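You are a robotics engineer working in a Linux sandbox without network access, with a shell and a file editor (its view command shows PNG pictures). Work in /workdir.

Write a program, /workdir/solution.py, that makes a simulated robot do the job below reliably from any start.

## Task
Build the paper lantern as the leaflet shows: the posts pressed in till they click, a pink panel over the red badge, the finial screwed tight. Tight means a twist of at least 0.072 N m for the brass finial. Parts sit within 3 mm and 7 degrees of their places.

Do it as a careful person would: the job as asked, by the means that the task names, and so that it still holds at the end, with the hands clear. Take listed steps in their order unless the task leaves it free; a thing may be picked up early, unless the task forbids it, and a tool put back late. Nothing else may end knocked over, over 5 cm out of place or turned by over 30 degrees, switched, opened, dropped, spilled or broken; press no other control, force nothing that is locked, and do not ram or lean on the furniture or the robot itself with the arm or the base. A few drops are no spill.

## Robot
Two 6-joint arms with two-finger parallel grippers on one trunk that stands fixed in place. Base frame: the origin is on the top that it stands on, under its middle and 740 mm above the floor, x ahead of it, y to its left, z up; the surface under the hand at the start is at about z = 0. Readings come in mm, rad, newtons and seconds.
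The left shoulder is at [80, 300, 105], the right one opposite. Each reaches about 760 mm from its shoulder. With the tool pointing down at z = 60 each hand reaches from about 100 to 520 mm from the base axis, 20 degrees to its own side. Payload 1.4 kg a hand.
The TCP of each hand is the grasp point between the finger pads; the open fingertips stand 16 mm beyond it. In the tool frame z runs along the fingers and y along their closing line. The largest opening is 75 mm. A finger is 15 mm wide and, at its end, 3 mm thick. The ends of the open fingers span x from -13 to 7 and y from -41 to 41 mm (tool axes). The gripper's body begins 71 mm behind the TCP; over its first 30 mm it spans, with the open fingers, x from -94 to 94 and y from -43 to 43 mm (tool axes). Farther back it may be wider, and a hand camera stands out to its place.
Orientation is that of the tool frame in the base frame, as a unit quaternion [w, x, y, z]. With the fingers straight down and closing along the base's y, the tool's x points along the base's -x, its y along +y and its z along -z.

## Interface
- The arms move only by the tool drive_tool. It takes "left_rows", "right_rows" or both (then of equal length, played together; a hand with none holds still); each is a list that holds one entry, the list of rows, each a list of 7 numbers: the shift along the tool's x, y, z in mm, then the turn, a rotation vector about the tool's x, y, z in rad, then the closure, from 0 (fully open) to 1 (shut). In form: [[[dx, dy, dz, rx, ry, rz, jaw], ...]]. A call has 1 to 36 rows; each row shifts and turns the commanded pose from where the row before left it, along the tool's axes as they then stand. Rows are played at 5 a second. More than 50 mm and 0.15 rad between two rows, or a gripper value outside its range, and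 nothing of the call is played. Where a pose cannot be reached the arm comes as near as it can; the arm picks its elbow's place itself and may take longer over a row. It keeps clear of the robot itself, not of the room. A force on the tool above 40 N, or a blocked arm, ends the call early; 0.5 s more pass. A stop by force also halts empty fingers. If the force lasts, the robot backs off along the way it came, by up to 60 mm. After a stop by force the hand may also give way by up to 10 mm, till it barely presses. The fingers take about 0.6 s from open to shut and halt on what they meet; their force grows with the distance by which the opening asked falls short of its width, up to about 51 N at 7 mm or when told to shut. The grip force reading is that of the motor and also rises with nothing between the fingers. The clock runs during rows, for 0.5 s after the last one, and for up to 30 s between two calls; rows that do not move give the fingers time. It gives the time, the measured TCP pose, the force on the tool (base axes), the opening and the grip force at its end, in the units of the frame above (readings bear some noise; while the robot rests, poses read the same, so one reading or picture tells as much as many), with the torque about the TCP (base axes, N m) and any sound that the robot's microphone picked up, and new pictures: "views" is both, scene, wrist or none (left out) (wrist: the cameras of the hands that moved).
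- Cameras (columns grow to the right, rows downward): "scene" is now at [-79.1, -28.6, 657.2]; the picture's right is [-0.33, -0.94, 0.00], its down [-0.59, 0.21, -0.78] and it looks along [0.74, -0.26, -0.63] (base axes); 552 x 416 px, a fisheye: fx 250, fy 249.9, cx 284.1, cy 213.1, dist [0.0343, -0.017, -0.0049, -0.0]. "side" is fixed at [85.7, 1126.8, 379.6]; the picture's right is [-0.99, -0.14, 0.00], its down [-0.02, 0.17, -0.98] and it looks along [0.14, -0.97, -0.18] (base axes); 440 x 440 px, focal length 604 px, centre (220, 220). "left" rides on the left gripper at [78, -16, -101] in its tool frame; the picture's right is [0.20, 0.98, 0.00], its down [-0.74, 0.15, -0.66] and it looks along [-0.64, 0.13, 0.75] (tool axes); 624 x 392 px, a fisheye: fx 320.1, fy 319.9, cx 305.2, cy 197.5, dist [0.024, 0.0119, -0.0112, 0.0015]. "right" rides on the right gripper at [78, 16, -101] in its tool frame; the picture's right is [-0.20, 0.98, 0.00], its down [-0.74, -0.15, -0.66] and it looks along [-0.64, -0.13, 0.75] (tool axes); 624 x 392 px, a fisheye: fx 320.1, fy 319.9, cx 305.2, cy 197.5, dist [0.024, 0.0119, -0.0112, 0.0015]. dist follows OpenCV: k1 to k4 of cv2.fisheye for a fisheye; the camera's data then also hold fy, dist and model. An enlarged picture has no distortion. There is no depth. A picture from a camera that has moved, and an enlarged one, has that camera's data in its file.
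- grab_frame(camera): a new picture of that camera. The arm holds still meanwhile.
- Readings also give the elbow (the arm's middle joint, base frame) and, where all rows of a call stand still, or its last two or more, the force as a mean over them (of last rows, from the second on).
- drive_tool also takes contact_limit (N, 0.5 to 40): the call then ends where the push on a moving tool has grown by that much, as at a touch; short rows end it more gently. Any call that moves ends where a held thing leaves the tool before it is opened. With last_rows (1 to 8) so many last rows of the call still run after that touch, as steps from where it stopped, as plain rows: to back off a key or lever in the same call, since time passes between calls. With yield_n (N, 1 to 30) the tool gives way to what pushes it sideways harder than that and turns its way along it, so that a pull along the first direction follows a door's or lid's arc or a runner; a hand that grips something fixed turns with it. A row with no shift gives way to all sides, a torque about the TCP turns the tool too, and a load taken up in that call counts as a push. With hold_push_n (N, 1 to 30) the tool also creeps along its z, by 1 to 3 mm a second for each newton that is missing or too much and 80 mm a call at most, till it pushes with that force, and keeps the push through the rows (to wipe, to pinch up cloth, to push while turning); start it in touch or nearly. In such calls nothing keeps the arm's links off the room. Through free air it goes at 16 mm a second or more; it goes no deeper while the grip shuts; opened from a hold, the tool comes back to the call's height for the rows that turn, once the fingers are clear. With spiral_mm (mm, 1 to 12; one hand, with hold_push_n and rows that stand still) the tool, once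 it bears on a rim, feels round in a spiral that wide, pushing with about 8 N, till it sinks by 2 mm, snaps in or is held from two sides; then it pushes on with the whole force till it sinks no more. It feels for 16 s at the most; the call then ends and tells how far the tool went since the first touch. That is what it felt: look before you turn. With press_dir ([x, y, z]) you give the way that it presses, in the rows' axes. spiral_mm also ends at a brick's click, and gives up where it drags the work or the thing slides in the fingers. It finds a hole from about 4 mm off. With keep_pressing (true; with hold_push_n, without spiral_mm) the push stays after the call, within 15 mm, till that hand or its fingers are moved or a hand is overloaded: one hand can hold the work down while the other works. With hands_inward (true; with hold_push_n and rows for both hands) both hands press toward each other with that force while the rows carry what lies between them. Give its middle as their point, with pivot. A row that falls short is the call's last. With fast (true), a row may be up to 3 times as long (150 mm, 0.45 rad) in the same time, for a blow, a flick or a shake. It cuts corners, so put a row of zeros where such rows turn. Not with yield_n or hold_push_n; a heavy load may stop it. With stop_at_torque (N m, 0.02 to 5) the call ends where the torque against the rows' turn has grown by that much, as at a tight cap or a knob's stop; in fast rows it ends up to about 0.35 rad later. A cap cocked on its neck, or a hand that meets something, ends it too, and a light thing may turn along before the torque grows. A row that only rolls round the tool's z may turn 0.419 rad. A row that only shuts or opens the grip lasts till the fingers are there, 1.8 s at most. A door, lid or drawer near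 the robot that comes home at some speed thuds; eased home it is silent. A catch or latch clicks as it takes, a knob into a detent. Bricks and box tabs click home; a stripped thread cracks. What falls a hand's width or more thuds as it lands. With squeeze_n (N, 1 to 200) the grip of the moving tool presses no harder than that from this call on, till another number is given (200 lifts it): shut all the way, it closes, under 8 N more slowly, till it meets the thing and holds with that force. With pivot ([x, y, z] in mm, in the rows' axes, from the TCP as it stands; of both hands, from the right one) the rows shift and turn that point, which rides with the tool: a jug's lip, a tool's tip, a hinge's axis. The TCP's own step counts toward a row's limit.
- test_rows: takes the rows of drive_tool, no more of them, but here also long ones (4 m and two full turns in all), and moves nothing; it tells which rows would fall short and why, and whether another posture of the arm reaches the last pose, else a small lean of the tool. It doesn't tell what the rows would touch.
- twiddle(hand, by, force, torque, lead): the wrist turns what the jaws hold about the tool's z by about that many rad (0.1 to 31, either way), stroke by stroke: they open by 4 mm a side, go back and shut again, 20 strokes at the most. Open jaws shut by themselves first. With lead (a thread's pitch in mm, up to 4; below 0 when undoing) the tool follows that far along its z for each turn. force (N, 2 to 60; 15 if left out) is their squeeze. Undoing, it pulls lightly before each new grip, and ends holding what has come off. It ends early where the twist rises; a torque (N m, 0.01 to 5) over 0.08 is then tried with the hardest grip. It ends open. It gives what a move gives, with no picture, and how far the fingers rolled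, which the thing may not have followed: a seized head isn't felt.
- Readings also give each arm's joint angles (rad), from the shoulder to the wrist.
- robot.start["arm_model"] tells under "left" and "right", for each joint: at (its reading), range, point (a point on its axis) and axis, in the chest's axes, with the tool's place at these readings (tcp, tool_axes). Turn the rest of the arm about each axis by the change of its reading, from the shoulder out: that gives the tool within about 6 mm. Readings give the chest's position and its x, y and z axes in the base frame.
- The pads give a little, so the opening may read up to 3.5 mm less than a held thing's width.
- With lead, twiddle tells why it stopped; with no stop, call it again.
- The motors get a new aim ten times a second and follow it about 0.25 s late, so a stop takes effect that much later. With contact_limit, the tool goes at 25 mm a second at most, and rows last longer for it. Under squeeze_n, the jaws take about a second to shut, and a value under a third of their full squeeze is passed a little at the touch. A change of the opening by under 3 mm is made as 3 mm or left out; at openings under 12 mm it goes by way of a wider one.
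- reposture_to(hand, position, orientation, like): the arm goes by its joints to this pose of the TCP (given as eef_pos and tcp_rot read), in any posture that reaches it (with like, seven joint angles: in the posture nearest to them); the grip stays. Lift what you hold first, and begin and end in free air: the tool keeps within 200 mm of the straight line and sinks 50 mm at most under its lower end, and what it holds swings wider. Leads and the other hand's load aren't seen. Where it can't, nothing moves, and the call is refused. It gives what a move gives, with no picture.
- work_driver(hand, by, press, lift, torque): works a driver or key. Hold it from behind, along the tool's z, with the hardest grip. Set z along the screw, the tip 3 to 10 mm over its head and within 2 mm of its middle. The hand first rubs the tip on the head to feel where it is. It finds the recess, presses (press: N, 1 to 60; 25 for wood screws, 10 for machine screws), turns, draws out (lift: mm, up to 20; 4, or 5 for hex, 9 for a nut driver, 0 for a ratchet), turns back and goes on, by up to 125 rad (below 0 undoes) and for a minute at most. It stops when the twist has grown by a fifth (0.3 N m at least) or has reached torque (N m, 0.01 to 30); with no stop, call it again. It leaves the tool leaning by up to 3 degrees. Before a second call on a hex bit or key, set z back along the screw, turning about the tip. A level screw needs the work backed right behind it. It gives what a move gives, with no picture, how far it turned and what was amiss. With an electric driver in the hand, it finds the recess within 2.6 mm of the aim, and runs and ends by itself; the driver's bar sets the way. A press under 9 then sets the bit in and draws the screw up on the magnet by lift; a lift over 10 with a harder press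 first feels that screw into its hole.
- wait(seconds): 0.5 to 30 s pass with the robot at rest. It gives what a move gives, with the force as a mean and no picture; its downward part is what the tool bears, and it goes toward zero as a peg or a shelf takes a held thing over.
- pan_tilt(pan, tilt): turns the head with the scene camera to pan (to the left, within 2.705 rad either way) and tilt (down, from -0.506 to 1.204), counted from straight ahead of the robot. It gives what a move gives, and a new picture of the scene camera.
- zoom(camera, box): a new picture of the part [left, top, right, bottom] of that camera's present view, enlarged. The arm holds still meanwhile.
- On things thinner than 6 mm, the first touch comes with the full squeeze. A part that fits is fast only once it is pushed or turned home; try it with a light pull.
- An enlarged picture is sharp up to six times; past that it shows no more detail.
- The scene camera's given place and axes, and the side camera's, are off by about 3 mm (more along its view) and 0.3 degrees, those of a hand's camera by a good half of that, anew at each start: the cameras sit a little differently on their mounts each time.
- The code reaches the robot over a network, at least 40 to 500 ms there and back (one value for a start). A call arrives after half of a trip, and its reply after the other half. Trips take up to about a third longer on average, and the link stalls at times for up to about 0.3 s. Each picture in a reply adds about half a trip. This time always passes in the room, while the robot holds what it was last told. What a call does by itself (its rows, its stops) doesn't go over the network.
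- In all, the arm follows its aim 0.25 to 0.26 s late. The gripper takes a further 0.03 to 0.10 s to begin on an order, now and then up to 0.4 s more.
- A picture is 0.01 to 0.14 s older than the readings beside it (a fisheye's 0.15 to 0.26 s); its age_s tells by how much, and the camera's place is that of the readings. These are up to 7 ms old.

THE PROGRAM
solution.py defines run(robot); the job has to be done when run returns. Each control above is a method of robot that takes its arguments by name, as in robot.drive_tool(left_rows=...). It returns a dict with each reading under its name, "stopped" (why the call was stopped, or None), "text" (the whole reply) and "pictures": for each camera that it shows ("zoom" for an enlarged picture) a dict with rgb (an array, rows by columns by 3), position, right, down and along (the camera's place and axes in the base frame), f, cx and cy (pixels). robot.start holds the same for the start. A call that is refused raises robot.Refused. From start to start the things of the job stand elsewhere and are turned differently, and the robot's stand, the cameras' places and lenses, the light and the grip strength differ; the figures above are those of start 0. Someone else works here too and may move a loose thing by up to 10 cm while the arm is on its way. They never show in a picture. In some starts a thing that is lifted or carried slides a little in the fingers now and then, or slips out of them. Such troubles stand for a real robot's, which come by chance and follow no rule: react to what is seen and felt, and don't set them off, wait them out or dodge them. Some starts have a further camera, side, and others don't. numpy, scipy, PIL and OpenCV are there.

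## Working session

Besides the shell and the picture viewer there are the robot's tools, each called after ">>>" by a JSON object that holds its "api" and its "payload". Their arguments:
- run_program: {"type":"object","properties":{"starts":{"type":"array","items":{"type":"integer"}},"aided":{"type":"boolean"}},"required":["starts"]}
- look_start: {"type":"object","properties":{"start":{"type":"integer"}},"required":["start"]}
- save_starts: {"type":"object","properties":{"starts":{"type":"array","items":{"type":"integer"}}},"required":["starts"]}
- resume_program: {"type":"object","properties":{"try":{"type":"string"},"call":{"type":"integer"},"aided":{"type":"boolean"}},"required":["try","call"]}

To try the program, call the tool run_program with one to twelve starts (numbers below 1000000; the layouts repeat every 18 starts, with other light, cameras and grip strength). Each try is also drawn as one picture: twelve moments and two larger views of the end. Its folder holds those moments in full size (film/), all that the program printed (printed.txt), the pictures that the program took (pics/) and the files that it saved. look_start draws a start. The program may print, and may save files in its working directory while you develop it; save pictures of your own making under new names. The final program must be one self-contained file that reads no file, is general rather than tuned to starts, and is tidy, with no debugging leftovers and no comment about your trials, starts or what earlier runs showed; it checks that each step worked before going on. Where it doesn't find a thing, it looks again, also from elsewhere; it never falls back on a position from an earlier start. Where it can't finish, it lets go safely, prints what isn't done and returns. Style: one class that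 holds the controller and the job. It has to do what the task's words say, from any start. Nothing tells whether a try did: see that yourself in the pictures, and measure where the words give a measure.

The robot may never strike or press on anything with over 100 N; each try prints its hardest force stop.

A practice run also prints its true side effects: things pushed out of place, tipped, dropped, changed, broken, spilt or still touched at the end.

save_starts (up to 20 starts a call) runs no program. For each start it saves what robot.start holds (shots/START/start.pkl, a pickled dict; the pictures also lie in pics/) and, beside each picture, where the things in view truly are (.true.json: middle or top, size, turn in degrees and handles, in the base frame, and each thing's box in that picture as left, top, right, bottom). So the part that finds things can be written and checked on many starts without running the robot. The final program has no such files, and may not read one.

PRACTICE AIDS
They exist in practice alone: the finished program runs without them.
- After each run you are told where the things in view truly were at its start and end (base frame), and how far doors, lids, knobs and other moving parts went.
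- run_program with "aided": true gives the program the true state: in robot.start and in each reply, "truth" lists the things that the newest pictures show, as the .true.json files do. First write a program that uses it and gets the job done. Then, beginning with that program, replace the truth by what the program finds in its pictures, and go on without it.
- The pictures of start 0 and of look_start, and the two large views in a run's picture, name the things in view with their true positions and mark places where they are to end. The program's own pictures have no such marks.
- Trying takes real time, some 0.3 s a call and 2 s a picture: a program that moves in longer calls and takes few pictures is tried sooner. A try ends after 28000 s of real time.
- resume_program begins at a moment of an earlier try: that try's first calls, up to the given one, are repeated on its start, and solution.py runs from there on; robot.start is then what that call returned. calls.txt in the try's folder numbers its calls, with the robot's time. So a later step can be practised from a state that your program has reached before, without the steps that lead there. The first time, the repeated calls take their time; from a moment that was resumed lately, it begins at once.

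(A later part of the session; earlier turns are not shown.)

```bash
cd /workdir && wc -l src/*.py && cat build.sh && cat src/a_geometry.py src/b_arm.py src/c_parts.py
```

```text
   103 src/a_geometry.py
   122 src/b_arm.py
   225 src/c_parts.py
   246 src/d_vision.py
   177 src/e_core.py
   111 src/f_see.py
   187 src/g_move.py
    69 src/h_plan.py
    69 src/i_hand.py
   242 src/j_place.py
   222 src/k_find.py
   233 src/l_finial.py
    91 src/m_job.py
     2 src/z_run.py
  2099 total
#!/bin/bash
# build.sh [dev-tail]  : concatenates the sources
cd /workdir
python - "$@" <<'PY'
import glob,sys
s=''
for f in sorted(glob.glob('src/[a-y]_*.py')):
    t=open(f).read().strip('\n')
    s+=('' if not s else '\n\n' if t.startswith(' ') else '\n\n\n')+t
for f in (['devlib.py']+sys.argv[1:] if sys.argv[1:] else ['src/z_run.py']):s+='\n\n\n'+open(f).read().strip('\n')
open('solution.py','w').write(s+'\n');compile(s,'solution.py','exec')
PY
"""Builds the paper lantern of the leaflet with two soft arms.

Lengths are in mm, angles in rad, poses are 4x4 matrices. The parts are found by
fitting their outlines to the pictures. One Kalman filter holds the parts' poses
together with the errors of the arms and the cameras.
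"""
from types import SimpleNamespace as Record

import cv2
import numpy as np
from scipy.sparse.csgraph import dijkstra
from scipy.spatial import ConvexHull
from scipy.spatial.transform import Rotation

DEG = np.pi / 180
UP = np.array([0., 0., 1.])
CORNERS = [(1, 1), (-1, 1), (-1, -1), (1, -1)]


# ---------------------------------------------------------------- poses

def pose(place=(0, 0, 0), turn=(0, 0, 0)):
    """The pose with this place and this rotation vector."""
    T = np.eye(4)
    T[:3, :3] = cv2.Rodrigues(np.array(turn, float))[0]
    T[:3, 3] = place
    return T


def spin(axis, angle):
    """Turns about the x, y or z axis (0, 1, 2), for any array of angles."""
    i, j = (axis + 1) % 3, (axis + 2) % 3
    T = np.zeros(np.shape(angle) + (4, 4))
    T[..., axis, axis] = T[..., 3, 3] = 1
    T[..., i, i] = T[..., j, j] = np.cos(angle)
    T[..., j, i] = np.sin(angle)
    T[..., i, j] = -np.sin(angle)
    return T


def turns(count):
    """So many equal turns about z."""
    return spin(2, np.arange(count) * 2 * np.pi / count)


def raised(height):
    return pose((0, 0, height))


def inv(T):
    return np.linalg.inv(T)


def apply(T, points):
    return np.asarray(points, float) @ np.swapaxes(T[..., :3, :3], -1, -2) + (
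        T[..., None, :3, 3] if T.ndim > 2 else T[:3, 3])


def nudge(x):
    return pose(x[:3], x[3:])


def gap(A, B):
    """The shift and rotation vector that lead from A to B, in A's axes."""
    D = inv(A) @ B
    return np.r_[D[:3, 3], Rotation.from_matrix(D[:3, :3]).as_rotvec()]


def adjoint(T):
    """Takes a small nudge in T's axes to a twist about the origin of T's parent."""
    R = T[:3, :3]
    return np.block([[R, np.cross(T[:3, 3], R.T).T], [np.zeros((3, 3)), R]])


def between(A, B, share):
    return A @ nudge(gap(A, B) * share)


def length(v):
    return np.linalg.norm(v, axis=-1)


def unit(v):
    return v / np.maximum(length(v), 1e-9)[..., None]


def heading(T):
    return np.arctan2(T[1, 0], T[0, 0])


def lean(T):
    return np.arccos(np.clip(T[2, 2], -1, 1))


def wrap(angle, period=2 * np.pi):
    return (angle + period / 2) % period - period / 2


def tool_turn(azimuth, tilt):
    """Fingers closing level, pointing down and tilted toward the azimuth."""
    return spin(2, azimuth) @ spin(1, np.pi - tilt)


# ---------------------------------------------------------------- the arms

ARM_FOOT = {'left': pose((60, 300, 0)), 'right': pose((60, -300, 0))}
CHAIN = [(2, raised(0)), (1, pose((20, 0, 105))), (1, raised(264)),
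         (1, pose((-60, 0, 245))), (0, raised(74)), (2, raised(0))]
FLANGE_TO_TCP = pose((44, 0, 166.25))
JOINT_LOW = np.array([-2.3, -1.5, 0.4, -1.53, -1.45, -2.05])
JOINT_HIGH = np.array([2.3, 2.0, 3.0, 1.53, 1.45, 2.05])
LINK_WEIGHTS = [(1, 1.47, (0, 0, 132)), (2, .98, (-54, 0, 121)), (3, .47, (-54, 0, 58)),
                (4, .4, (0, 0, 3)), (5, .75, (0, 0, 70))]
JOINT_PLAY = np.array([2.8, 0, 0, 0, 1.5, .7]) * 1e-3
JOINT_SAG = np.array([0, .55, 1.8, 4.5, 18, 0]) * 1e-3      # rad per N m
JOINT_LAG = np.array([4, 8, 8.5, 8, 8, 6]) * 1e-3           # what friction takes of a command
SLACK = np.array([1.6, .7, .7, .9, 1., .8]) * 1e-3          # what stays unknown after a move
JOINT_STIFFNESS = np.array([60, 60, 60, 10, 10, 10])        # N m per rad
LENS = {'left': np.array([78., -16, -101]), 'right': np.array([78., 16, -101])}


def links(foot, q):
    """The frames of the six links and of the tool, for any array of postures."""
    T, frames = foot, []
    for k, (axis, offset) in enumerate(CHAIN):
        T = T @ offset @ spin(axis, q[..., k])
        frames.append(T)
    return frames + [T @ FLANGE_TO_TCP]


def tool_at(foot, q):
    return links(foot, q)[-1]


def joints_for(foot, T):
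    """The posture for each tool pose, NaN where it is out of reach."""
    T = inv(foot) @ T
    wrist = (T @ inv(FLANGE_TO_TCP))[..., :3, 3]
    swing = np.arctan2(wrist[..., 1], wrist[..., 0])
    R = spin(2, -swing) @ T
    across = -np.arcsin(np.clip(R[..., 1, 2], -1, 1))
    pitch = wrap(np.arctan2(R[..., 0, 2], R[..., 2, 2]) - 2) + 2
    R = spin(0, -across) @ spin(1, -pitch) @ R
    out = length(wrist[..., :2]) - 20 - 74 * np.sin(pitch)
    high = wrist[..., 2] - 105 - 74 * np.cos(pitch)
    upper, lower = 264, np.hypot(245, 60)
    cosine = (out ** 2 + high ** 2 - upper ** 2 - lower ** 2) / (2 * upper * lower)
    bend = np.arccos(np.where(abs(cosine) < 1, cosine, np.nan))
    shoulder = np.arctan2(out, high) - np.arctan2(
        lower * np.sin(bend), upper + lower * np.cos(bend))
    elbow = bend + np.arctan2(60, 245)
    return np.stack([swing, shoulder, elbow, pitch - shoulder - elbow, across,
                     np.arctan2(R[..., 1, 0], R[..., 0, 0])], -1)


def joint_room(q):
    """How far each posture is from the nearest joint limit."""
    return np.nan_to_num(np.minimum(q - JOINT_LOW, JOINT_HIGH - q).min(-1), nan=-1)


def joint_twists(foot, q):
    """For each joint, the twist (as in adjoint) that its turn gives the tool."""
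    return np.array([adjoint(T)[:, 3 + axis] for T, (axis, _) in zip(links(foot, q), CHAIN)]).T


def weight_torques(q):
    """The torque in N m that the arm's own weight puts on each joint."""
    frames = links(np.eye(4), q)
    torques, mass, moment = np.zeros(np.shape(q)), 0, 0
    for k, kilos, middle in LINK_WEIGHTS[::-1]:
        T = frames[k]
        mass += kilos
        moment = moment + kilos * (T[..., :3, :3] @ middle + T[..., :3, 3])
        torque = np.cross(moment - mass * T[..., :3, 3], -9.81e-3 * UP)
        torques[..., k] = (torque * T[..., :3, CHAIN[k][0]]).sum(-1)
    return torques


LINK_BALLS = [
    np.array([(0, 0, 45, 55), (20, 0, 105, 58)]),
    np.linspace((0, 0, 50, 40), (0, 0, 264, 46), 6),
    np.r_[[(x, y, 0, 42) for x in (0, -45) for y in (-22, 22)],
          np.linspace((-55, 0, 25, 50), (-60, 0, 200, 36), 6), [(-60, 0, 245, 44)]],
    np.array([(-25, 0, 35, 38), (-62, 0, 74, 36), (-25, 0, 74, 34)]),
    np.linspace((0, 0, 0, 34), (0, 0, 62, 33), 4),
]
HAND_BULK = np.array([(-44, 0, -60, 75), (-10, 0, -15, 50), (30, 0, -115, 25), (85, 0, -110, 38)])


def finger_outline(z):
    """From x, to x and thickness of a finger at this z of the tool."""
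    stations = [-58, -45, -25, 0, 16]
    return (np.interp(z, stations, [-90, -68, -42, -15, -4]),
            np.interp(z, stations, [8, 8, 7, 6, 5]),
            np.interp(z, stations, [26, 21, 12, 6, 3]))


def hand_balls(side, opening):
    """Balls (x, y, z, radius) in the tool frame that cover the gripper."""
    balls = [(x, y, -75, 12) for x in np.linspace(-84, 0, 6) for y in np.linspace(-34, 34, 5)]
    balls += [(*(LENS[side] + (10, 0, -10)), 19)]
    balls += list(np.linspace((-5, 0, -120, 8), (65, LENS[side][1], -112, 8), 5))
    for z in (14.5, 11, 7, 2, -4, -11, -19, -28, -38, -50):
        back, front, thick = finger_outline(z)
        r = thick / 2
        for x in np.linspace(back + r, front - r, 3 + int((front - back) / 25)):
            balls += [(x, sign * (opening / 2 + r), z, r) for sign in (-1, 1)]
    return np.array(balls)


def body_balls(foot, q, hand):
    """Middles (postures, balls, 3) and radii of the balls that cover an arm."""
    frames = links(foot, np.atleast_2d(q))
    groups = list(zip(frames, LINK_BALLS)) + [(frames[-1], hand)]
    return (np.concatenate([apply(T, balls[:, :3]) for T, balls in groups], 1),
            np.concatenate([balls[:, 3] for _, balls in groups]))


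def distance_to_block(points, T, half):
    excess = abs(apply(inv(T), points)) - half
    return length(np.maximum(excess, 0)) + np.minimum(excess.max(-1), 0)




# ---------------------------------------------------------------- the parts' shapes

def box(x0, x1, y0, y1, z0, z1):
    return [(x, y, z) for x in (x0, x1) for y in (y0, y1) for z in (z0, z1)]


def ring(radius, z, x=0, y=0, sides=24):
    return [(x + radius * np.cos(a), y + radius * np.sin(a), z)
            for a in np.arange(sides) * 2 * np.pi / sides]


def square(half, z, x=0, y=0):
    return [(x + half * a, y + half * b, z) for a, b in CORNERS]


def lathe(*profile, sides=24):
    return [p for radius, z in profile for p in ring(radius, z, sides=sides)]


def fourfold(points):
    return [apply(spin(2, k * np.pi / 2), points) for k in range(4)]


def make_shape(solids, marks=(), step=1.5, glossy=False):
    """A union of convex solids, with points along its edges and its flat marks.

    Of a glossy one, only the silhouette and the marks show clearly.
    """
    planes, edges = [], []
    for k, corners in enumerate(solids):
        hull = ConvexHull(np.array(corners, float))
        planes.append(np.unique(hull.equations.round(5), axis=0))
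        for i, triangle in enumerate(hull.simplices):
            for c, j in enumerate(hull.neighbors[i]):
                n1, n2 = hull.equations[i, :3], hull.equations[j, :3]
                if j > i and n1 @ n2 < 0.9999:
                    edges.append((*hull.points[np.delete(triangle, c)], n1, n2, k))
    for corners, normal in marks:
        corners = np.array(corners, float)
        edges += [(a, b, normal, normal, -1) for a, b in zip(corners, np.roll(corners, -1, 0))]
    rows = []
    for a, b, n1, n2, k in edges:
        n = max(1, round(length(b - a) / step))
        rows += [np.r_[a + (b - a) * (i + .5) / n, unit(b - a), n1, n2, k, length(b - a) / n]
                 for i in range(n)]
    rows = np.array(rows)
    for k, faces in enumerate(planes):
        buried = (rows[:, :3] @ faces[:, :3].T + faces[:, 3]).max(1) < 0.03
        rows = rows[~(buried & (rows[:, 12] != k) & (rows[:, 12] >= 0))]
    corners = np.concatenate(solids)
    low, high = corners.min(0), corners.max(0)
    return Record(points=rows[:, :3], tangent=rows[:, 3:6], n1=rows[:, 6:9], n2=rows[:, 9:12],
                  mark=rows[:, 12] < 0, step=rows[:, 13], planes=planes, solids=solids,
                  glossy=glossy, middle=(low + high) / 2, half=(high - low) / 2)


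def joined(pieces):
    """One shape from several, each with its pose."""
    def turned(field):
        return np.concatenate([getattr(shape, field) @ T[:3, :3].T for shape, T in pieces])

    points = np.concatenate([apply(T, shape.points) for shape, T in pieces])
    low, high = points.min(0), points.max(0)
    return Record(points=points, tangent=turned('tangent'), n1=turned('n1'), n2=turned('n2'),
                  mark=np.concatenate([shape.mark for shape, _ in pieces]),
                  step=np.concatenate([shape.step for shape, _ in pieces]),
                  planes=[faces @ inv(T) for shape, T in pieces for faces in shape.planes],
                  glossy=False, middle=(low + high) / 2, half=(high - low) / 2)


def block(x, y, z0, z1, at=(0, 0)):
    """A box for keeping clear of: its pose and its half sizes."""
    return pose((*at, (z0 + z1) / 2)), np.array([x, y, (z1 - z0) / 2])


def ground(point):
    """What a part rests on at this point, as a box."""
    return block(250, 250, -20, point[2], point[:2])


def fill_with_balls(blocks):
    balls = []
    for T, half in blocks:
        pitch = np.clip(half.min(), 7, 12)
        spans = [np.linspace(-1, 1, int(np.ceil(h / pitch))) * max(h - pitch * .7, 0) for h in half]
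        middles = apply(T, np.stack(np.meshgrid(*spans), -1).reshape(-1, 3))
        balls.append(np.c_[middles, np.full(len(middles), min(pitch, half.min() + 2))])
    return np.concatenate(balls)


RACK_PLACES = (-105, -35, 35, 105)


def make_kinds():
    """Each kind of part: its shape with z up from its foot, its bulk and its symmetry."""
    def kind(shape, blocks, ways, faint=0., plain=None):
        return Record(shape=shape, plain=plain or shape, blocks=blocks,
                      balls=fill_with_balls(blocks), ways=ways, faint=faint)

    column = [(x, y, z) for z, inner in ((10, 1.8), (117, 1.8), (122, 4.2))
              for x in (inner, 9) for y in (inner, 9)]
    tenon = square(4, 0) + square(5, 1) + square(5, 10)
    pin = lathe((4, 122), (4, 126.5), (2.6, 129), sides=12)
    frame_side = [(x * a, a, z) for a in (34, 54) for x in (-1, 1) for z in (0, 8)]
    arch = [(25.7 * np.cos(a), 78 + 23.4 * np.sin(a)) for a in np.linspace(0, np.pi, 13)]
    leaf = np.array([(19.2, 34.1), (7.3, 31), (1.1, 20.8), (13.5, 23.7)])
    prints = [arch + [(-25.7, 10.6), (25.7, 10.6)]]
    prints += [leaf * [way, 1] + [0, z] for way in (-1, 1) for z in (0, 17.7)]
    kit = [box(-150, 150, -48, 192, 0, 8)]
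    for x in RACK_PLACES:
        kit += [box(x - 9, x + 9, -9, 9, 22, 134), box(x + 1, x + 3, 74.5, 149.5, 26, 118)]
    eaves = fourfold([(58.5, -58.5, 4.9), (58.5, 58.5, 4.9)])
    return {
        'kit': kind(make_shape(kit, step=3), [block(150, 120, 0, 141, (0, 72))], 1),
        'base': kind(make_shape(
            [box(-56, 56, -56, 56, 0, 26)],
            [(square(5.36, 26, 43 * a, 43 * b), UP) for a, b in CORNERS] + [(ring(20.15, 26), UP)]),
            [block(56, 56, 0, 26)], 1),
        'light': kind(make_shape(
            [lathe((18, 0), (19, 1), (19, 26), (18.6, 26.8), (17.8, 27.2), sides=32),
             lathe((2.7, 27.2), (5.1, 35.3), (.6, 47), sides=12)], step=1),
            [block(18, 18, 0, 27), block(5, 5, 27, 47)], 24),
        'post': kind(make_shape(
            fourfold(column) + [box(-4, 4, -4, 4, 10, 122), tenon, pin], step=1),
            [block(9, 9, 0, 122), block(4, 4, 122, 129)], 4,
            plain=make_shape([box(-9, 9, -9, 9, 10, 122), tenon, pin], step=2)),
        'panel': kind(make_shape(
            [box(-37.5, 37.5, -1, 1, 0, 110)],
            [([(x, y, z) for x, z in mark], (0, y, 0)) for y in (-1, 1) for mark in prints], step=2),
            [block(37.5, 1, 0, 110)], 2),
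        'frame': kind(make_shape(
            fourfold(frame_side) + [box(-34, 34, -8, 8, 0, 19.4),
                                    lathe((3, 19.4), (3, 60), (1.8, 62), sides=12)],
            [(ring(4.9, 8, 43 * a, 43 * b, 16), UP) for a, b in CORNERS]),
            [block(54, 10, 0, 8, (0, y)) for y in (-44, 44)]
            + [block(10, 34, 0, 8, (x, 0)) for x in (-44, 44)]
            + [block(34, 8, 0, 19.4), block(3, 3, 19.4, 62)], 2),
        'roof': kind(make_shape(
            [square(58.5, 0) + square(58.5, 7.6) + square(14, 41), square(13.8, 40) + square(13.8, 51)],
            [(ring(4, 51, sides=16), UP)] + [(e, unit(e.mean(0) * [1, 1, 0])) for e in eaves]),
            [block(58.5, 58.5, 0, 11), block(45, 45, 11, 21), block(30, 30, 21, 32),
             block(13.8, 13.8, 32, 51)], 4),
        'finial': kind(make_shape(
            [lathe((12, 0), (12, 12.2), (5.1, 15.2)),
             lathe((5.1, 15.2), (7, 20), (7.4, 22.6), (1.9, 30.2))],
            [(ring(3.2, 0, sides=16), -UP)], step=.8, glossy=True),
            [block(11, 11, 0, 13), block(7, 7, 13, 30)], 24, faint=.08),
    }


def looks(tints, radius, spot, stances, high, lean):
    """How a loose part is found.

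    tints: the low and high ends of its colours; radius: how far these spread round a spot of
    its frame; stances: the height of that spot, a lean and headings in degrees; high and
    lean: how far it may be off these.
    """
    poses = [raised(z) @ spin(2, angle * DEG) @ spin(1, tip * DEG) @ pose(-np.array(spot))
             for z, tip, angles in stances for angle in angles]
    return Record(tints=tints, radius=radius, height=stances[0][0], stances=np.array(poses),
                  doubt=np.array([5, 5, high, lean, lean, .08]))


GREY = [(-.3, .12, .15), (1.3, .36, .42)]
PINK = [(-1, -.6, .14), (.5, -.1, .6)]
GREEN = [(-1, .27, -.12), (.5, .58, .17)]
RED = [(-1.6, -1.4, -.2), (.6, -.2, .7)]
BROWN = [(-1.8, -.2, .1), (-.15, .16, .34)]
TEAL = [(-1.2, .58, .15), (.7, 1.2, .55)]
BRASS = [(-2.2, -.4, -1.8), (1, .3, -.24)]
LOOKS = {
    'base': looks([GREY], 50, (0, 0, 24), [(24, 0, range(-42, 46, 6))], .3, .003),
    'kit': looks([PINK, GREEN], 110, (0, 112, 80), [(80, 0, range(0, 360, 4))], .3, .003),
    'frame': looks([BROWN], 50, (0, 0, 8), [(13, 0, range(0, 180, 6))], 4, .04),
    'roof': looks([TEAL], 50, (0, 0, 20), [(25, 0, range(0, 90, 6))], 4, .03),
    'light': looks([GREY], 17, (0, 0, 20), [(24, 0, [0]), (25, 17, range(0, 360, 45))], 4, .1),
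    'finial': looks([BRASS], 12, (0, 0, 11),
                    [(16, 90, range(0, 360, 15)), (15, 114, range(0, 360, 15)), (15, 0, [0])], 4, .08),
}


def holding(spots, sides, tilts, opening, width, squeeze, lift, entry, within, press=0,
            leeway=((0, 0),), back=50, free=2):
    """How a kind of part is handled.

    spots: ways to grip it, best first: a height on its axis, the x and z in the tool frame
    where that point then lies, and how far over its seat it is let go; sides: from how many
    sides; tilts: the best, least and most tilt of the tool in degrees; opening: of the jaws
    round it; width: what they then read; squeeze: in N; lift: what frees it from where it
    stands; entry: how far over its seat it first meets the lantern; within: how well it is
    aimed; press: with how many N it is set down; leeway: heights over its seat and the
    degrees it may lean there; back: how far the hand stands back before and after; free: the
    least room round the fingers.
    """
    return Record(**locals())


HOLDS = {
    'light': holding([(20, 0, 9, 1.5)], 24, (8, -8, 44), 58, 37, 20, 30, 12, 1.2, free=0),
    'post': holding([(z, 0, 0, 0) for z in (88, 98, 108)], 4, (8, -8, 56), 40, 17, 200, 28, 10, .9),
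    'panel': holding([(110, -9, -12, 3), (110, -16, -25, 5), (110, -22, -37, 10), (110, -28, -48, 19)],
                     2, (20, -4, 64), 24, 2, 35, 32, 112, 1.3,
                     leeway=((20, 0), (60, 1.5), (80, 3), (97, 6), (118, 13))),
    'frame': holding([(38, 0, 3, 0)], 24, (12, -8, 48), 30, 5, 200, 25, 7, 1.2, press=3),
    'roof': holding([(46, 0, 11, 0)], 4, (16, 0, 56), 48, 27, 200, 25, 60, 1.2, press=3,
                    leeway=((14, 0), (66, 8)), back=35),
    'finial': holding([(10.5, -2, 10, 0)], 24, (16, 16, 48), 36, 23, 25, 25, 8, .8, back=40, free=-1),
}
HOVER = 6
SEATED = [.6, .6, .8, .008, .008, .015]     # the play of a part on its seat
CANT = 9 * DEG
FEELING = [(0, 0), (0, 0), (1, 0), (-1, 0), (0, 1), (0, -1), (1.5, 1), (-1.5, -1), (1.5, -1), (-1.5, 1)]

BOARD = 8           # the top of the board that the roof lies on
ROD_TOP = 8         # over the roof
PITCH = 1           # of the rod's thread
TIGHT = .072        # N m
STEPS = [
    ('light', [raised(14)]),
    ('post', [pose((43 * a, 43 * b, 16)) for a, b in CORNERS]),
    ('pink panel', [turn @ pose((0, -43, 26)) for turn in turns(4)[::2]]),
    ('green panel', [turn @ pose((0, -43, 26)) for turn in turns(4)[1::2]]),
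    ('frame', [raised(138)]),
    ('roof', [raised(141)]),
]
```

```bash
cd /workdir && cat src/d_vision.py src/e_core.py src/f_see.py
```

```text
# ---------------------------------------------------------------- outlines in pictures

FINEST = np.array([.08, .08, .08, .0012, .0012, .0012])     # no fit is trusted beyond this


def camera_pose(picture):
    axes = np.array([picture['right'], picture['down'], picture['along']]).T
    return pose(picture['position'], Rotation.from_matrix(axes).as_rotvec())


def project(picture, points):
    """The pixels of points given in the camera's frame."""
    if 'dist' in picture:
        radius = np.maximum(length(points[..., :2]), 1e-9)
        angle = np.arctan2(radius, points[..., 2])
        scale = angle * np.polyval([*picture['dist'][::-1], 1], np.minimum(angle ** 2, 2)) / radius
    else:
        scale = 1 / np.maximum(points[..., 2], 1e-3)
    focal = [picture['f'], picture.get('fy', picture['f'])]
    return points[..., :2] * scale[..., None] * focal + [picture['cx'] - .5, picture['cy'] - .5]


def in_picture(picture, pixels, border=3):
    size = np.array(picture['rgb'].shape[1::-1])
    return ((pixels > border) & (pixels < size - 1 - border)).all(-1)


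def behind_shape(points, shape, T, margin):
    """Which points of the camera's frame the shape at pose T hides."""
    eye = inv(T)[:3, 3]
    rays = apply(inv(T), points) - eye
    hidden = np.zeros(len(points), bool)
    for faces in shape.planes:
        slope = rays @ faces[:, :3].T
        slope = np.where(abs(slope) < 1e-9, 1e-9, slope)
        cross = -(faces[:, :3] @ eye + faces[:, 3] - margin) / slope
        enter = np.where(slope < 0, cross, 0).max(1, initial=0)
        hidden |= enter < np.where(slope > 0, cross, 1).min(1, initial=1)
    return hidden


def behind_balls(points, middles, radii):
    """Which points of the camera's frame the balls hide."""
    along = unit(points) @ middles.T
    aside = (middles ** 2).sum(1) - along ** 2
    return ((aside < radii ** 2) & (along > 0) & (along < length(points)[:, None] + radii / 2)).any(1)


def outline(picture, shape, T, hides, most=400):
    """The points of the shape's outline and creases that the picture should show."""
    sight = unit(inv(T)[:3, 3] - shape.points)
    a, b = (sight * shape.n1).sum(1), (sight * shape.n2).sum(1)
    rim = a * b < 0
    crease = np.minimum(a, b) > np.where(shape.mark, .2, .12)
    crease &= ((shape.n1 * shape.n2).sum(1) < 0.8) | shape.mark
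    index = np.flatnonzero(rim | crease)
    index = index[in_picture(picture, project(picture, apply(T, shape.points[index])))]
    stride = max(1, len(index) // most)
    index = index[::stride]
    points = apply(T, shape.points[index])
    free = ~behind_shape(points, shape, T, -0.15) & ~hides(points)
    index, points = index[free], points[free]
    pixels = project(picture, points)

    def in_pixels(direction):
        return (project(picture, points + 0.1 * direction[index] @ T[:3, :3].T) - pixels) * 10

    along = in_pixels(shape.tangent)
    normal = unit(along[:, ::-1] * [1, -1])
    normal[(normal * in_pixels(shape.n1 + shape.n2)).sum(1) < 0] *= -1
    rim, mark, size = rim[index], shape.mark[index], length(along) * shape.step[index] * stride
    if shape.glossy:
        beyond = 2 * (points + unit(shape.n1 + shape.n2)[index] @ T[:3, :3].T)
        rim &= ~behind_shape(beyond, shape, T, 0)
        size *= np.where(rim | mark, 1.3, .3)
    return Record(points=shape.points[index], pixels=pixels, normal=normal, rim=rim,
                  firm=rim | mark, size=size)


def smoothed(picture):
    if 'smooth' not in picture:
        picture['smooth'] = cv2.GaussianBlur(
            np.sqrt(picture['rgb'].astype(np.float32) + 4) * 16, (0, 0), 0.8)
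    return picture['smooth']


def edge_offsets(picture, line, reach):
    """For each outline point, how far off the likeliest edge lies, and its strength."""
    steps = np.arange(-reach - 2, reach + 2.25, 0.5)
    tangent = line.normal[:, ::-1] * [-1, 1]
    profile = 0
    for aside in (-1.5, 0, 1.5):
        at = ((line.pixels + aside * tangent)[:, None]
              + steps[:, None] * line.normal[:, None]).astype(np.float32)
        profile += cv2.remap(smoothed(picture), at[..., 0], at[..., 1], cv2.INTER_LINEAR,
                             borderMode=cv2.BORDER_REPLICATE) / 3
    slope = length(profile[:, 4:] - profile[:, :-4]) / 2
    before, here, after, steps = slope[:, :-2], slope[:, 1:-1], slope[:, 2:], steps[3:-3]
    merit = ((here >= before) & (here > after)) * here / (here + 6) * np.exp(-(steps / reach) ** 2)
    best = np.arange(len(merit)), merit.argmax(1)
    bend = np.minimum(before[best] - 2 * here[best] + after[best], -1e-6)
    offset = steps[best[1]] + 0.25 * np.clip((before[best] - after[best]) / bend, -2, 2)
    return offset, here[best] * (merit[best] > 0)


def pixel_slopes(picture, T, points):
    """How the points' pixels move with a nudge of the pose: (points, 2, 6)."""
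    pixels = project(picture, apply(T, points))
    return np.stack([(project(picture, apply(T @ nudge(x), points)) - pixels) / x.sum()
                     for x in np.diag([.02] * 3 + [2e-4] * 3)], -1)


def best_shift(picture, line, reach):
    """The shift in pixels that lays the outline on the most edges, and how well it then lies."""
    coarse = max(1, int(reach / 25))
    slopes = picture.setdefault('slopes', {})
    if coarse not in slopes:
        image = cv2.resize(cv2.GaussianBlur(smoothed(picture), (0, 0), .6 * coarse + .4), None,
                           fx=1 / coarse, fy=1 / coarse, interpolation=cv2.INTER_AREA)
        slopes[coarse] = [
            np.pad(cv2.Sobel(image, cv2.CV_32F, *way) / 8, ((54, 54), (54, 54), (0, 0)))
            for way in ((1, 0), (0, 1))]
    dx, dy = slopes[coarse]
    r, merit, total = int(reach / coarse) + 1, 0, 0
    for i in np.linspace(0, len(line.pixels) - 1, min(150, len(line.pixels))).astype(int):
        x, y = np.round((line.pixels[i] + .5) / coarse - .5).astype(int) + 54
        window = np.s_[y - r:y + r + 1, x - r:x + r + 1]
        slope = length(dx[window] * line.normal[i, 0] + dy[window] * line.normal[i, 1])
        merit += slope / (slope + 6) * line.size[i]
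        total += line.size[i]
    shift = np.array(np.unravel_index(merit.argmax(), merit.shape))[::-1] - r
    return shift * coarse, merit.max() / total


def slide_onto_edges(picture, shape, T, spread, hides, reach):
    """Moves a pose within its spread so that its outline shifts onto the most edges."""
    line = outline(picture, shape, T, hides)
    if len(line.size) < 12:
        return T, 0
    slope = pixel_slopes(picture, T, line.points).mean(0)
    shift, merit = best_shift(picture, line, min(reach, 200))
    return T @ nudge(spread @ slope.T @ np.linalg.solve(slope @ spread @ slope.T, shift)), merit


def fit_from(picture, shape, T, expected, spread, hides, reaches):
    """Pulls the outline at pose T onto the edges. Returns None if too little of it shows."""
    prior = np.zeros((7, 7))
    prior[:6, :6] = inv(spread)
    scale = picture['f'] / length(apply(T, shape.middle))
    prior[6, 6] = 1 / (0.2 + 0.08 * scale + .5 * shape.glossy) ** 2
    tolerance = max(1, .35 * scale)
    for reach in np.maximum(reaches, 2 * tolerance):
        line = outline(picture, shape, T, hides)
        if len(line.size) < 12:
            return None
        offset, strength = edge_offsets(picture, line, reach)
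        J = np.c_[np.einsum('ni,nik->nk', line.normal, pixel_slopes(picture, T, line.points)),
                  line.rim]
        trust = np.minimum(line.size, 12) / 6 * (strength / (strength + 4)) ** 2 * (strength > 1)
        x, away = np.zeros(7), np.r_[gap(expected, T), 0]
        for k in range(6):
            weight = trust / (1 + ((offset - J @ x) / max(.5, reach / (2 + k))) ** 2) ** 2
            H = J.T @ (J * weight[:, None])
            x = np.linalg.solve(H + prior, J.T @ (weight * offset) - prior @ away)
        T = T @ nudge(x[:6])
    miss = offset - J @ x
    pull = J.T @ (weight * miss) - prior[6] * x[6]
    H[6, 6] += prior[6, 6]
    swell = H[:6, 6] / H[6, 6]
    counted = line.size * np.where(line.firm, 1, .3)
    matched = np.exp(-(miss / tolerance) ** 2) * np.clip(strength / 2 - .4, 0, 1)
    return Record(T=T, information=H[:6, :6] - np.outer(swell, H[6, :6]),
                  pull=pull[:6] - swell * pull[6], score=counted @ matched / counted.sum(),
                  shown=counted.sum(), line=line, miss=miss)


def fit_outline(picture, shape, expected, spread, hides, tries=6):
    """The best fit of the shape near its expected pose in the camera's frame."""
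    line = outline(picture, shape, expected, hides)
    if len(line.size) < 12:
        return None
    slopes = pixel_slopes(picture, expected, line.points)
    doubt = np.sqrt(np.einsum('nik,kl,nil->n', slopes, spread, slopes).mean())
    reaches = [r for r in (14, 9, 6) if r < 3 * doubt + 3] + [4, 2.5, 2]
    draws = np.random.default_rng(0).multivariate_normal(np.zeros(6), spread, tries)
    draws[0] = 0
    best = None
    for k, draw in enumerate(draws):
        T = expected @ nudge(draw)
        if doubt > 5 or k:
            T = slide_onto_edges(picture, shape, T, spread, hides, 2.5 * doubt + 3)[0]
        fit = fit_from(picture, shape, T, expected, spread, hides, reaches)
        if fit:
            away = gap(expected, fit.T)
            fit.surprise = away @ np.linalg.solve(spread, away)
            fit.merit = fit.score - 0.004 * fit.surprise
            if not best or fit.merit > best.merit:
                best = fit
        if best and best.merit > 0.88 - 0.02 * k:
            break
    return best




def tints_of(picture):
    """The log of brightness, green over red and blue over green, less those of the table's wood."""
    if 'tints' not in picture:
        logs = np.log(cv2.GaussianBlur(picture['rgb'].astype(np.float32), (0, 0), 1) + 4)
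        image = logs @ np.array([[1 / 3, -1, 0], [1 / 3, 1, -1], [1 / 3, 0, 1]])
        samples, wood = image[::4, ::4].reshape(-1, 3), np.array([4.7, -.28, -.35])
        for _ in range(3):
            near = samples[(abs(samples - wood) < [1, .16, .16]).all(1)]
            wood = np.median(near, 0) if len(near) > 200 else wood
        picture['tints'] = (image - wood).astype(np.float32)
    return picture['tints']


def tinted(picture, pixels, tints):
    """Which of the pixels lie between the low and the high end of one of the tints."""
    shown = in_picture(picture, pixels)
    x, y = np.moveaxis(np.round(pixels * shown[..., None]).astype(int), -1, 0)
    tint = tints_of(picture)[y, x]
    return shown & np.any([((tint > low) & (tint < high)).all(-1) for low, high in tints], 0)


def hole_shows(picture, T):
    """1 if the finial at pose T shows its dark hole, -1 if it should and does not, else 0."""
    pixels = project(picture, apply(T, ring(1.5, 0, sides=8) + ring(7.5, 0, sides=8)))
    if unit(inv(T)[:3, 3])[2] > -.5 or not in_picture(picture, pixels).all():
        return 0
    x, y = np.round(pixels).astype(int).T
    light = tints_of(picture)[y, x, 0]
    return 1 if light[:8].mean() < light[8:].min() - .5 else -1


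def suited(picture, kind):
    """The picture in which to fit a part: brass shows by its colour, not its gleam and shadow."""
    if kind != 'finial':
        return picture
    if 'brass' not in picture:
        red, _, blue = np.moveaxis(smoothed(picture), -1, 0)
        yellow = np.clip(tints_of(picture)[..., 2], -.5, .1)
        image = np.dstack([yellow * 100, np.minimum(blue, 170) * .2, np.minimum(red, 125) * .6])
        picture['brass'] = {**picture, 'smooth': image, 'slopes': {}}
    return picture['brass']
# ---------------------------------------------------------------- the controller and the job

class Setback(Exception):
    """A step did not go as planned. The weight tells how much patience that takes."""

    def __init__(self, text, weight=1):
        super().__init__(text)
        self.weight = weight


class LanternBuilder:

    def __init__(self, robot):
        self.robot = robot
        self.random = np.random.default_rng(1)
        self.kinds = make_kinds()
        self.covariance = np.zeros((0, 0))
        self.nodes, self.parts, self.lost, self.hints, self.arms = {}, {}, {}, {}, {}
        self.racks, self.spare, self.strokes = [], None, None
        self.badge_seen, self.tight, self.heard = False, False, ''
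        start = robot.start
        self.right_bound, self.left_bound = start['right_eef_pos'][1] - 135, None
        self.wide_view = start['pictures']['scene']
        self.head = camera_pose(self.wide_view)
        self.add_node('scene', 'head', np.eye(4), [3, 3, 6, .006, .006, .006])
        self.add_node('close-up', None, np.eye(4), np.zeros(6))
        for side in ARM_FOOT:
            self.add_arm(side, start)

    # ------------------------------------------------------------ what is where

    def add_states(self, deviations):
        n = len(self.covariance)
        self.covariance = np.pad(self.covariance, (0, len(deviations)))
        self.covariance[n:, n:] = np.diag(np.square(deviations))
        return slice(n, n + len(deviations))

    def add_node(self, name, parent, local, deviations):
        self.nodes[name] = Record(name=name, parent=parent, local=local,
                                  states=self.add_states(deviations))
        return self.nodes[name]

    def add_arm(self, side, start):
        """An arm truly stands off its readings by its foot, joint offsets, sag and slack."""
        read = self.read_pose(start, side)
        mount = inv(read) @ camera_pose(start['pictures'][side])
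        arm = self.arms[side] = Record(
            side=side, aim=read, q=joints_for(ARM_FOOT[side], read), mount=mount,
            width=start[side + '_width'], jaw=1 - min(start[side + '_width'] / 75, 1),
            force=np.zeros(3), load=None, way=np.zeros(6), trim=np.zeros(6), missed=np.zeros(6),
            calibrated=False, aside=np.zeros(2), hold=None,
            offset=np.zeros(6), sag=JOINT_SAG.copy(), slack=np.zeros(6),
            foot=self.add_node(side + ' foot', None, ARM_FOOT[side], [10, 10, 10, .01, .025, .005]),
            offset_states=self.add_states([.03, .025, .025, .05, .035, .045]),
            sag_states=self.add_states(JOINT_SAG * .4 + 2e-4),
            slack_states=self.add_states(SLACK))
        self.add_node(side + ' camera', side, mount, [1.5, 1.5, 2, .004, .004, .004])
        read_q = arm.q
        for swing in (-.8, 0, .8):
            for rest in ((0, 1.8, 1.3), (.7, 1.1, 1.1)):
                arm.q = np.array([swing, *rest, 0, 0])
                T, twists = self.frame(side)
                error = gap(T, tool_at(ARM_FOOT[side], arm.q))
                trust = np.diag([1 / 12 ** 2] * 3 + [0] * 3)
                self.correct(adjoint(inv(T)) @ twists, trust, trust @ error)
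        arm.q = read_q

    @staticmethod
    def read_pose(reply, side):
        w, x, y, z = reply[side + '_tcp_rot']
        return pose(reply[side + '_eef_pos'], Rotation.from_quat([x, y, z, w]).as_rotvec())

    @staticmethod
    def misreading(arm, q):
        return arm.offset + arm.sag * weight_torques(q)

    def posture(self, arm):
        return arm.q + self.misreading(arm, arm.q) + arm.slack

    def where(self, name):
        if name is None:
            return np.eye(4)
        if name == 'head':
            return self.head
        if name in self.arms:
            return tool_at(self.arms[name].foot.local, self.posture(self.arms[name]))
        return self.where(self.nodes[name].parent) @ self.nodes[name].local

    def frame(self, name):
        """The pose of a hand, camera or part, and its twist for each state's error."""
        T = self.where(name)
        if name in (None, 'head'):
            return T, np.zeros((6, len(self.covariance)))
        if name in self.arms:
            arm = self.arms[name]
            twists = self.frame(arm.foot.name)[1]
            joints = joint_twists(arm.foot.local, self.posture(arm))
            twists[:, arm.offset_states] = twists[:, arm.slack_states] = joints
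            twists[:, arm.sag_states] = joints * weight_torques(arm.q)
        else:
            twists = self.frame(self.nodes[name].parent)[1]
            twists[:, self.nodes[name].states] = adjoint(T)
        return T, twists

    def relation(self, seer, name):
        """The pose of one thing in another's frame, and its nudge for each state's error."""
        (A, seer_twists), (B, twists) = self.frame(seer), self.frame(name)
        return inv(A) @ B, adjoint(inv(B)) @ (twists - seer_twists)

    def correct(self, slopes, information, pull):
        """The Kalman step for a measurement in information form."""
        cross = self.covariance @ slopes.T
        gain = cross @ inv(np.eye(len(pull)) + information @ slopes @ cross)
        self.covariance -= gain @ information @ cross.T
        self.covariance = (self.covariance + self.covariance.T) / 2
        step = gain @ pull
        for node in self.nodes.values():
            node.local = node.local @ nudge(step[node.states])
        for arm in self.arms.values():
            arm.offset = arm.offset + step[arm.offset_states]
            arm.sag = arm.sag + step[arm.sag_states]
            arm.slack = arm.slack + step[arm.slack_states]

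    def rests_on(self, name, height, support=None, level=.003):
        """Takes it as known that a part stands upright at this height of a part or the table."""
        T, slopes = self.relation(support, name)
        error = gap(T, pose((*T[:2, 3], height), (0, 0, heading(T))))
        trust = np.diag([0, 0, 1 / .15 ** 2, 1 / level ** 2, 1 / level ** 2, 0])
        self.correct(slopes, trust, trust @ error)

    def doubt(self, node, deviations, axes=np.eye(4)):
        """Adds doubt to a node's pose; the deviations are in the given frame of its parent."""
        A = adjoint(inv(node.local) @ axes)
        self.covariance[node.states, node.states] += A @ np.diag(np.square(deviations)) @ A.T

    def attach(self, node, parent, local, deviations, axes=None):
        """Starts a node's pose afresh. Its doubt is in the parent's axes unless given."""
        node.parent, node.local = parent, local
        self.covariance[node.states] = self.covariance[:, node.states] = 0
        self.doubt(node, deviations, pose(local[:3, 3]) if axes is None else axes)

    def add_part(self, name, kind, local, deviations, parent=None):
        part = self.nodes.get(name) or self.add_node(name, parent, local, np.zeros(6))
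        part.kind, part.sort, part.buried, part.seat = kind, kind, -20, None
        self.parts[name] = part
        self.attach(part, parent, local, deviations)
        return part

    def lose(self, part):
        """Takes a part out of the estimate and notes where it was last."""
        self.lost[part.name] = self.middle(part.name)
        self.attach(part, None, self.where(part.name), np.zeros(6))
        del self.parts[part.name]
        for arm in self.arms.values():
            if arm.load is part:
                arm.load = None

    def take_posture(self, arm, read):
        """Takes a new reading. The joints' play takes up the first of any move."""
        q = joints_for(ARM_FOOT[arm.side], read)
        moved, arm.q = q - arm.q, q
        keep = np.exp(-max(abs(moved).max() - .0015, 0) / np.where(JOINT_PLAY > 0, .012, .4))
        arm.slack = np.where(JOINT_PLAY > 0, np.clip(arm.slack - moved, -JOINT_PLAY - 1e-3 * keep,
                                                     JOINT_PLAY + 1e-3 * keep), arm.slack * keep)
        self.covariance[arm.slack_states] *= keep[:, None]
        self.covariance[:, arm.slack_states] *= keep
        self.covariance[arm.slack_states, arm.slack_states] += np.diag((1 - keep ** 2) * SLACK ** 2)

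    def take(self, reply):
        for side, arm in self.arms.items():
            if side + '_eef_pos' in reply:
                self.take_posture(arm, self.read_pose(reply, side))
                arm.width = reply[side + '_width']
                arm.force = np.array(reply.get(side + '_mean force', reply[side + '_contact_force']))
        self.heard += reply['text']
        return reply

    # ------------------------------------------------------------ looking

    def turn_head(self, point):
        ahead = point - self.head[:3, 3]
        reply = self.robot.pan_tilt(pan=float(np.arctan2(ahead[1], ahead[0])),
                                    tilt=float(min(np.arctan2(-ahead[2], length(ahead[:2])), 1.2)))
        self.wide_view = self.take(reply)['pictures']['scene']

    def enlarge(self, camera, view, point, radius):
        seen = apply(inv(camera_pose(view)), point)
        size = np.array(view['rgb'].shape[1::-1])
        half = np.clip(view['f'] * radius / length(seen), size[0] / 14, size[1] / 2 - 1)
        middle = np.clip(project(view, seen), half, size - half)
        corners = [int(v) for v in (*(middle - half), *(middle + half))]
        return self.robot.zoom(camera=camera, box=corners)['pictures']['zoom']

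    def snap(self, camera, point=None, radius=0):
        """A picture from the head or a hand; with a radius it is enlarged round the point."""
        if camera == 'scene':
            if unit(apply(inv(camera_pose(self.wide_view)), point))[2] < np.cos(.5):
                self.turn_head(point)
            return self.recall({**self.enlarge(camera, self.wide_view, point, radius), 'node': 'scene'})
        arm, node = self.arms[camera], camera + ' camera'
        view = {**self.take(self.robot.grab_frame(camera=camera))['pictures'][camera], 'node': node}
        self.take_posture(arm, camera_pose(view) @ inv(arm.mount))
        if not radius:
            return view
        picture = self.enlarge(camera, view, apply(camera_pose(view) @ inv(self.where(node)), point), radius)
        self.attach(self.nodes['close-up'], node, inv(camera_pose(view)) @ camera_pose(picture), np.zeros(6))
        return {**picture, 'node': 'close-up'}

    def recall(self, picture):
        """Takes the head to be turned as it was for this picture."""
        if picture['node'] == 'scene':
            self.head = camera_pose(picture)
        return picture

    def shape_of(self, name):
        """The shape of a part or a kind of part; the base's includes all that sits on it."""
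        shape = self.kinds[self.parts[name].kind if name in self.parts else name].shape
        seated = [(self.kinds[part.kind].plain, part.local)
                  for part in self.parts.values() if part.parent == name == 'base']
        return joined([(shape, np.eye(4))] + seated) if seated else shape

    def hider(self, camera, name):
        """A test for which points of the camera's frame are hidden by all but the named shape."""
        C = self.where(camera)
        balls = []
        for side, arm in self.arms.items():
            middles, radii = body_balls(arm.foot.local, self.posture(arm), hand_balls(side, arm.width))
            middles = apply(inv(C), middles[0])
            outside = length(middles) > radii + 12
            balls.append((middles[outside], radii[outside] + (2.5 if arm.calibrated else 8)))
        middles, radii = (np.concatenate(v) for v in zip(*balls))
        others = [(self.kinds[part.kind].plain, inv(C) @ self.where(part.name))
                  for part in self.parts.values()
                  if part.name != name and not part.parent == name == 'base']
        buried = self.parts[name].buried if name in self.parts else -20

        def hides(points):
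            hidden = behind_balls(points, middles, radii) | (apply(C, points)[:, 2] < buried - 1)
            for shape, T in others:
                if behind_balls(points, apply(T, [shape.middle]), length(shape.half[None]) * 2).any():
                    hidden |= behind_shape(points, shape, T, 0.6)
            return hidden
        return hides

    def fit_part(self, picture, name, tries):
        """The best fit of a part within the present doubt, or None if too little of it shows."""
        kind = self.parts[name].kind
        expected, slopes = self.relation(picture['node'], name)
        spread = slopes @ self.covariance @ slopes.T + np.diag(2 * FINEST) ** 2
        fit = fit_outline(suited(picture, kind), self.shape_of(name), expected, spread,
                          self.hider(picture['node'], name), tries)
        return fit if fit and fit.shown >= 90 else None

    def measure(self, picture, name, least=0.55, tries=5):
        """Fits a part in the picture and, if it is there, corrects the whole estimate.

        Returns whether it is there, or None if the picture cannot tell.
        """
        kind, fit = self.parts[name].kind, self.fit_part(picture, name, tries)
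        if not fit:
            return None
        if fit.score < least - self.kinds[kind].faint or fit.surprise > 60:
            return False
        expected, slopes = self.relation(picture['node'], name)
        away = gap(expected, fit.T)
        floor = FINEST + .04 * np.repeat(length(away.reshape(2, 3)), 3)
        if kind == 'panel' and abs(unit(inv(fit.T)[:3, 3] - 55 * UP)[1]) < .2:
            floor += [3, 0, 3, 0, .04, 0]
        soften = inv(np.eye(6) + fit.information * floor ** 2)
        self.correct(slopes, soften @ fit.information, soften @ (fit.pull + fit.information @ away))
        return True

    def measure_movable(self, pictures, part, deviations, axes):
        """Measures a part that may have moved by so much, which it has if it then fits better."""
        kept = self.covariance.copy()
        near = [self.fit_part(picture, part.name, 3) for picture in pictures]
        self.doubt(part, deviations, axes)
        far = [fit and fit.score < .88 and self.fit_part(picture, part.name, 8)
               for fit, picture in zip(near, pictures)]
        gains = np.array([b.score - max(a.score, .45) if b else 0 for a, b in zip(near, far)])
        if gains.max() < .06:
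            self.covariance, gains = kept, 0 * gains
        return [self.measure(pictures[k], part.name, tries=8) for k in np.argsort(-gains, kind='stable')]

    def middle(self, name):
        return apply(self.where(name), self.kinds[self.parts[name].kind].shape.middle)
```

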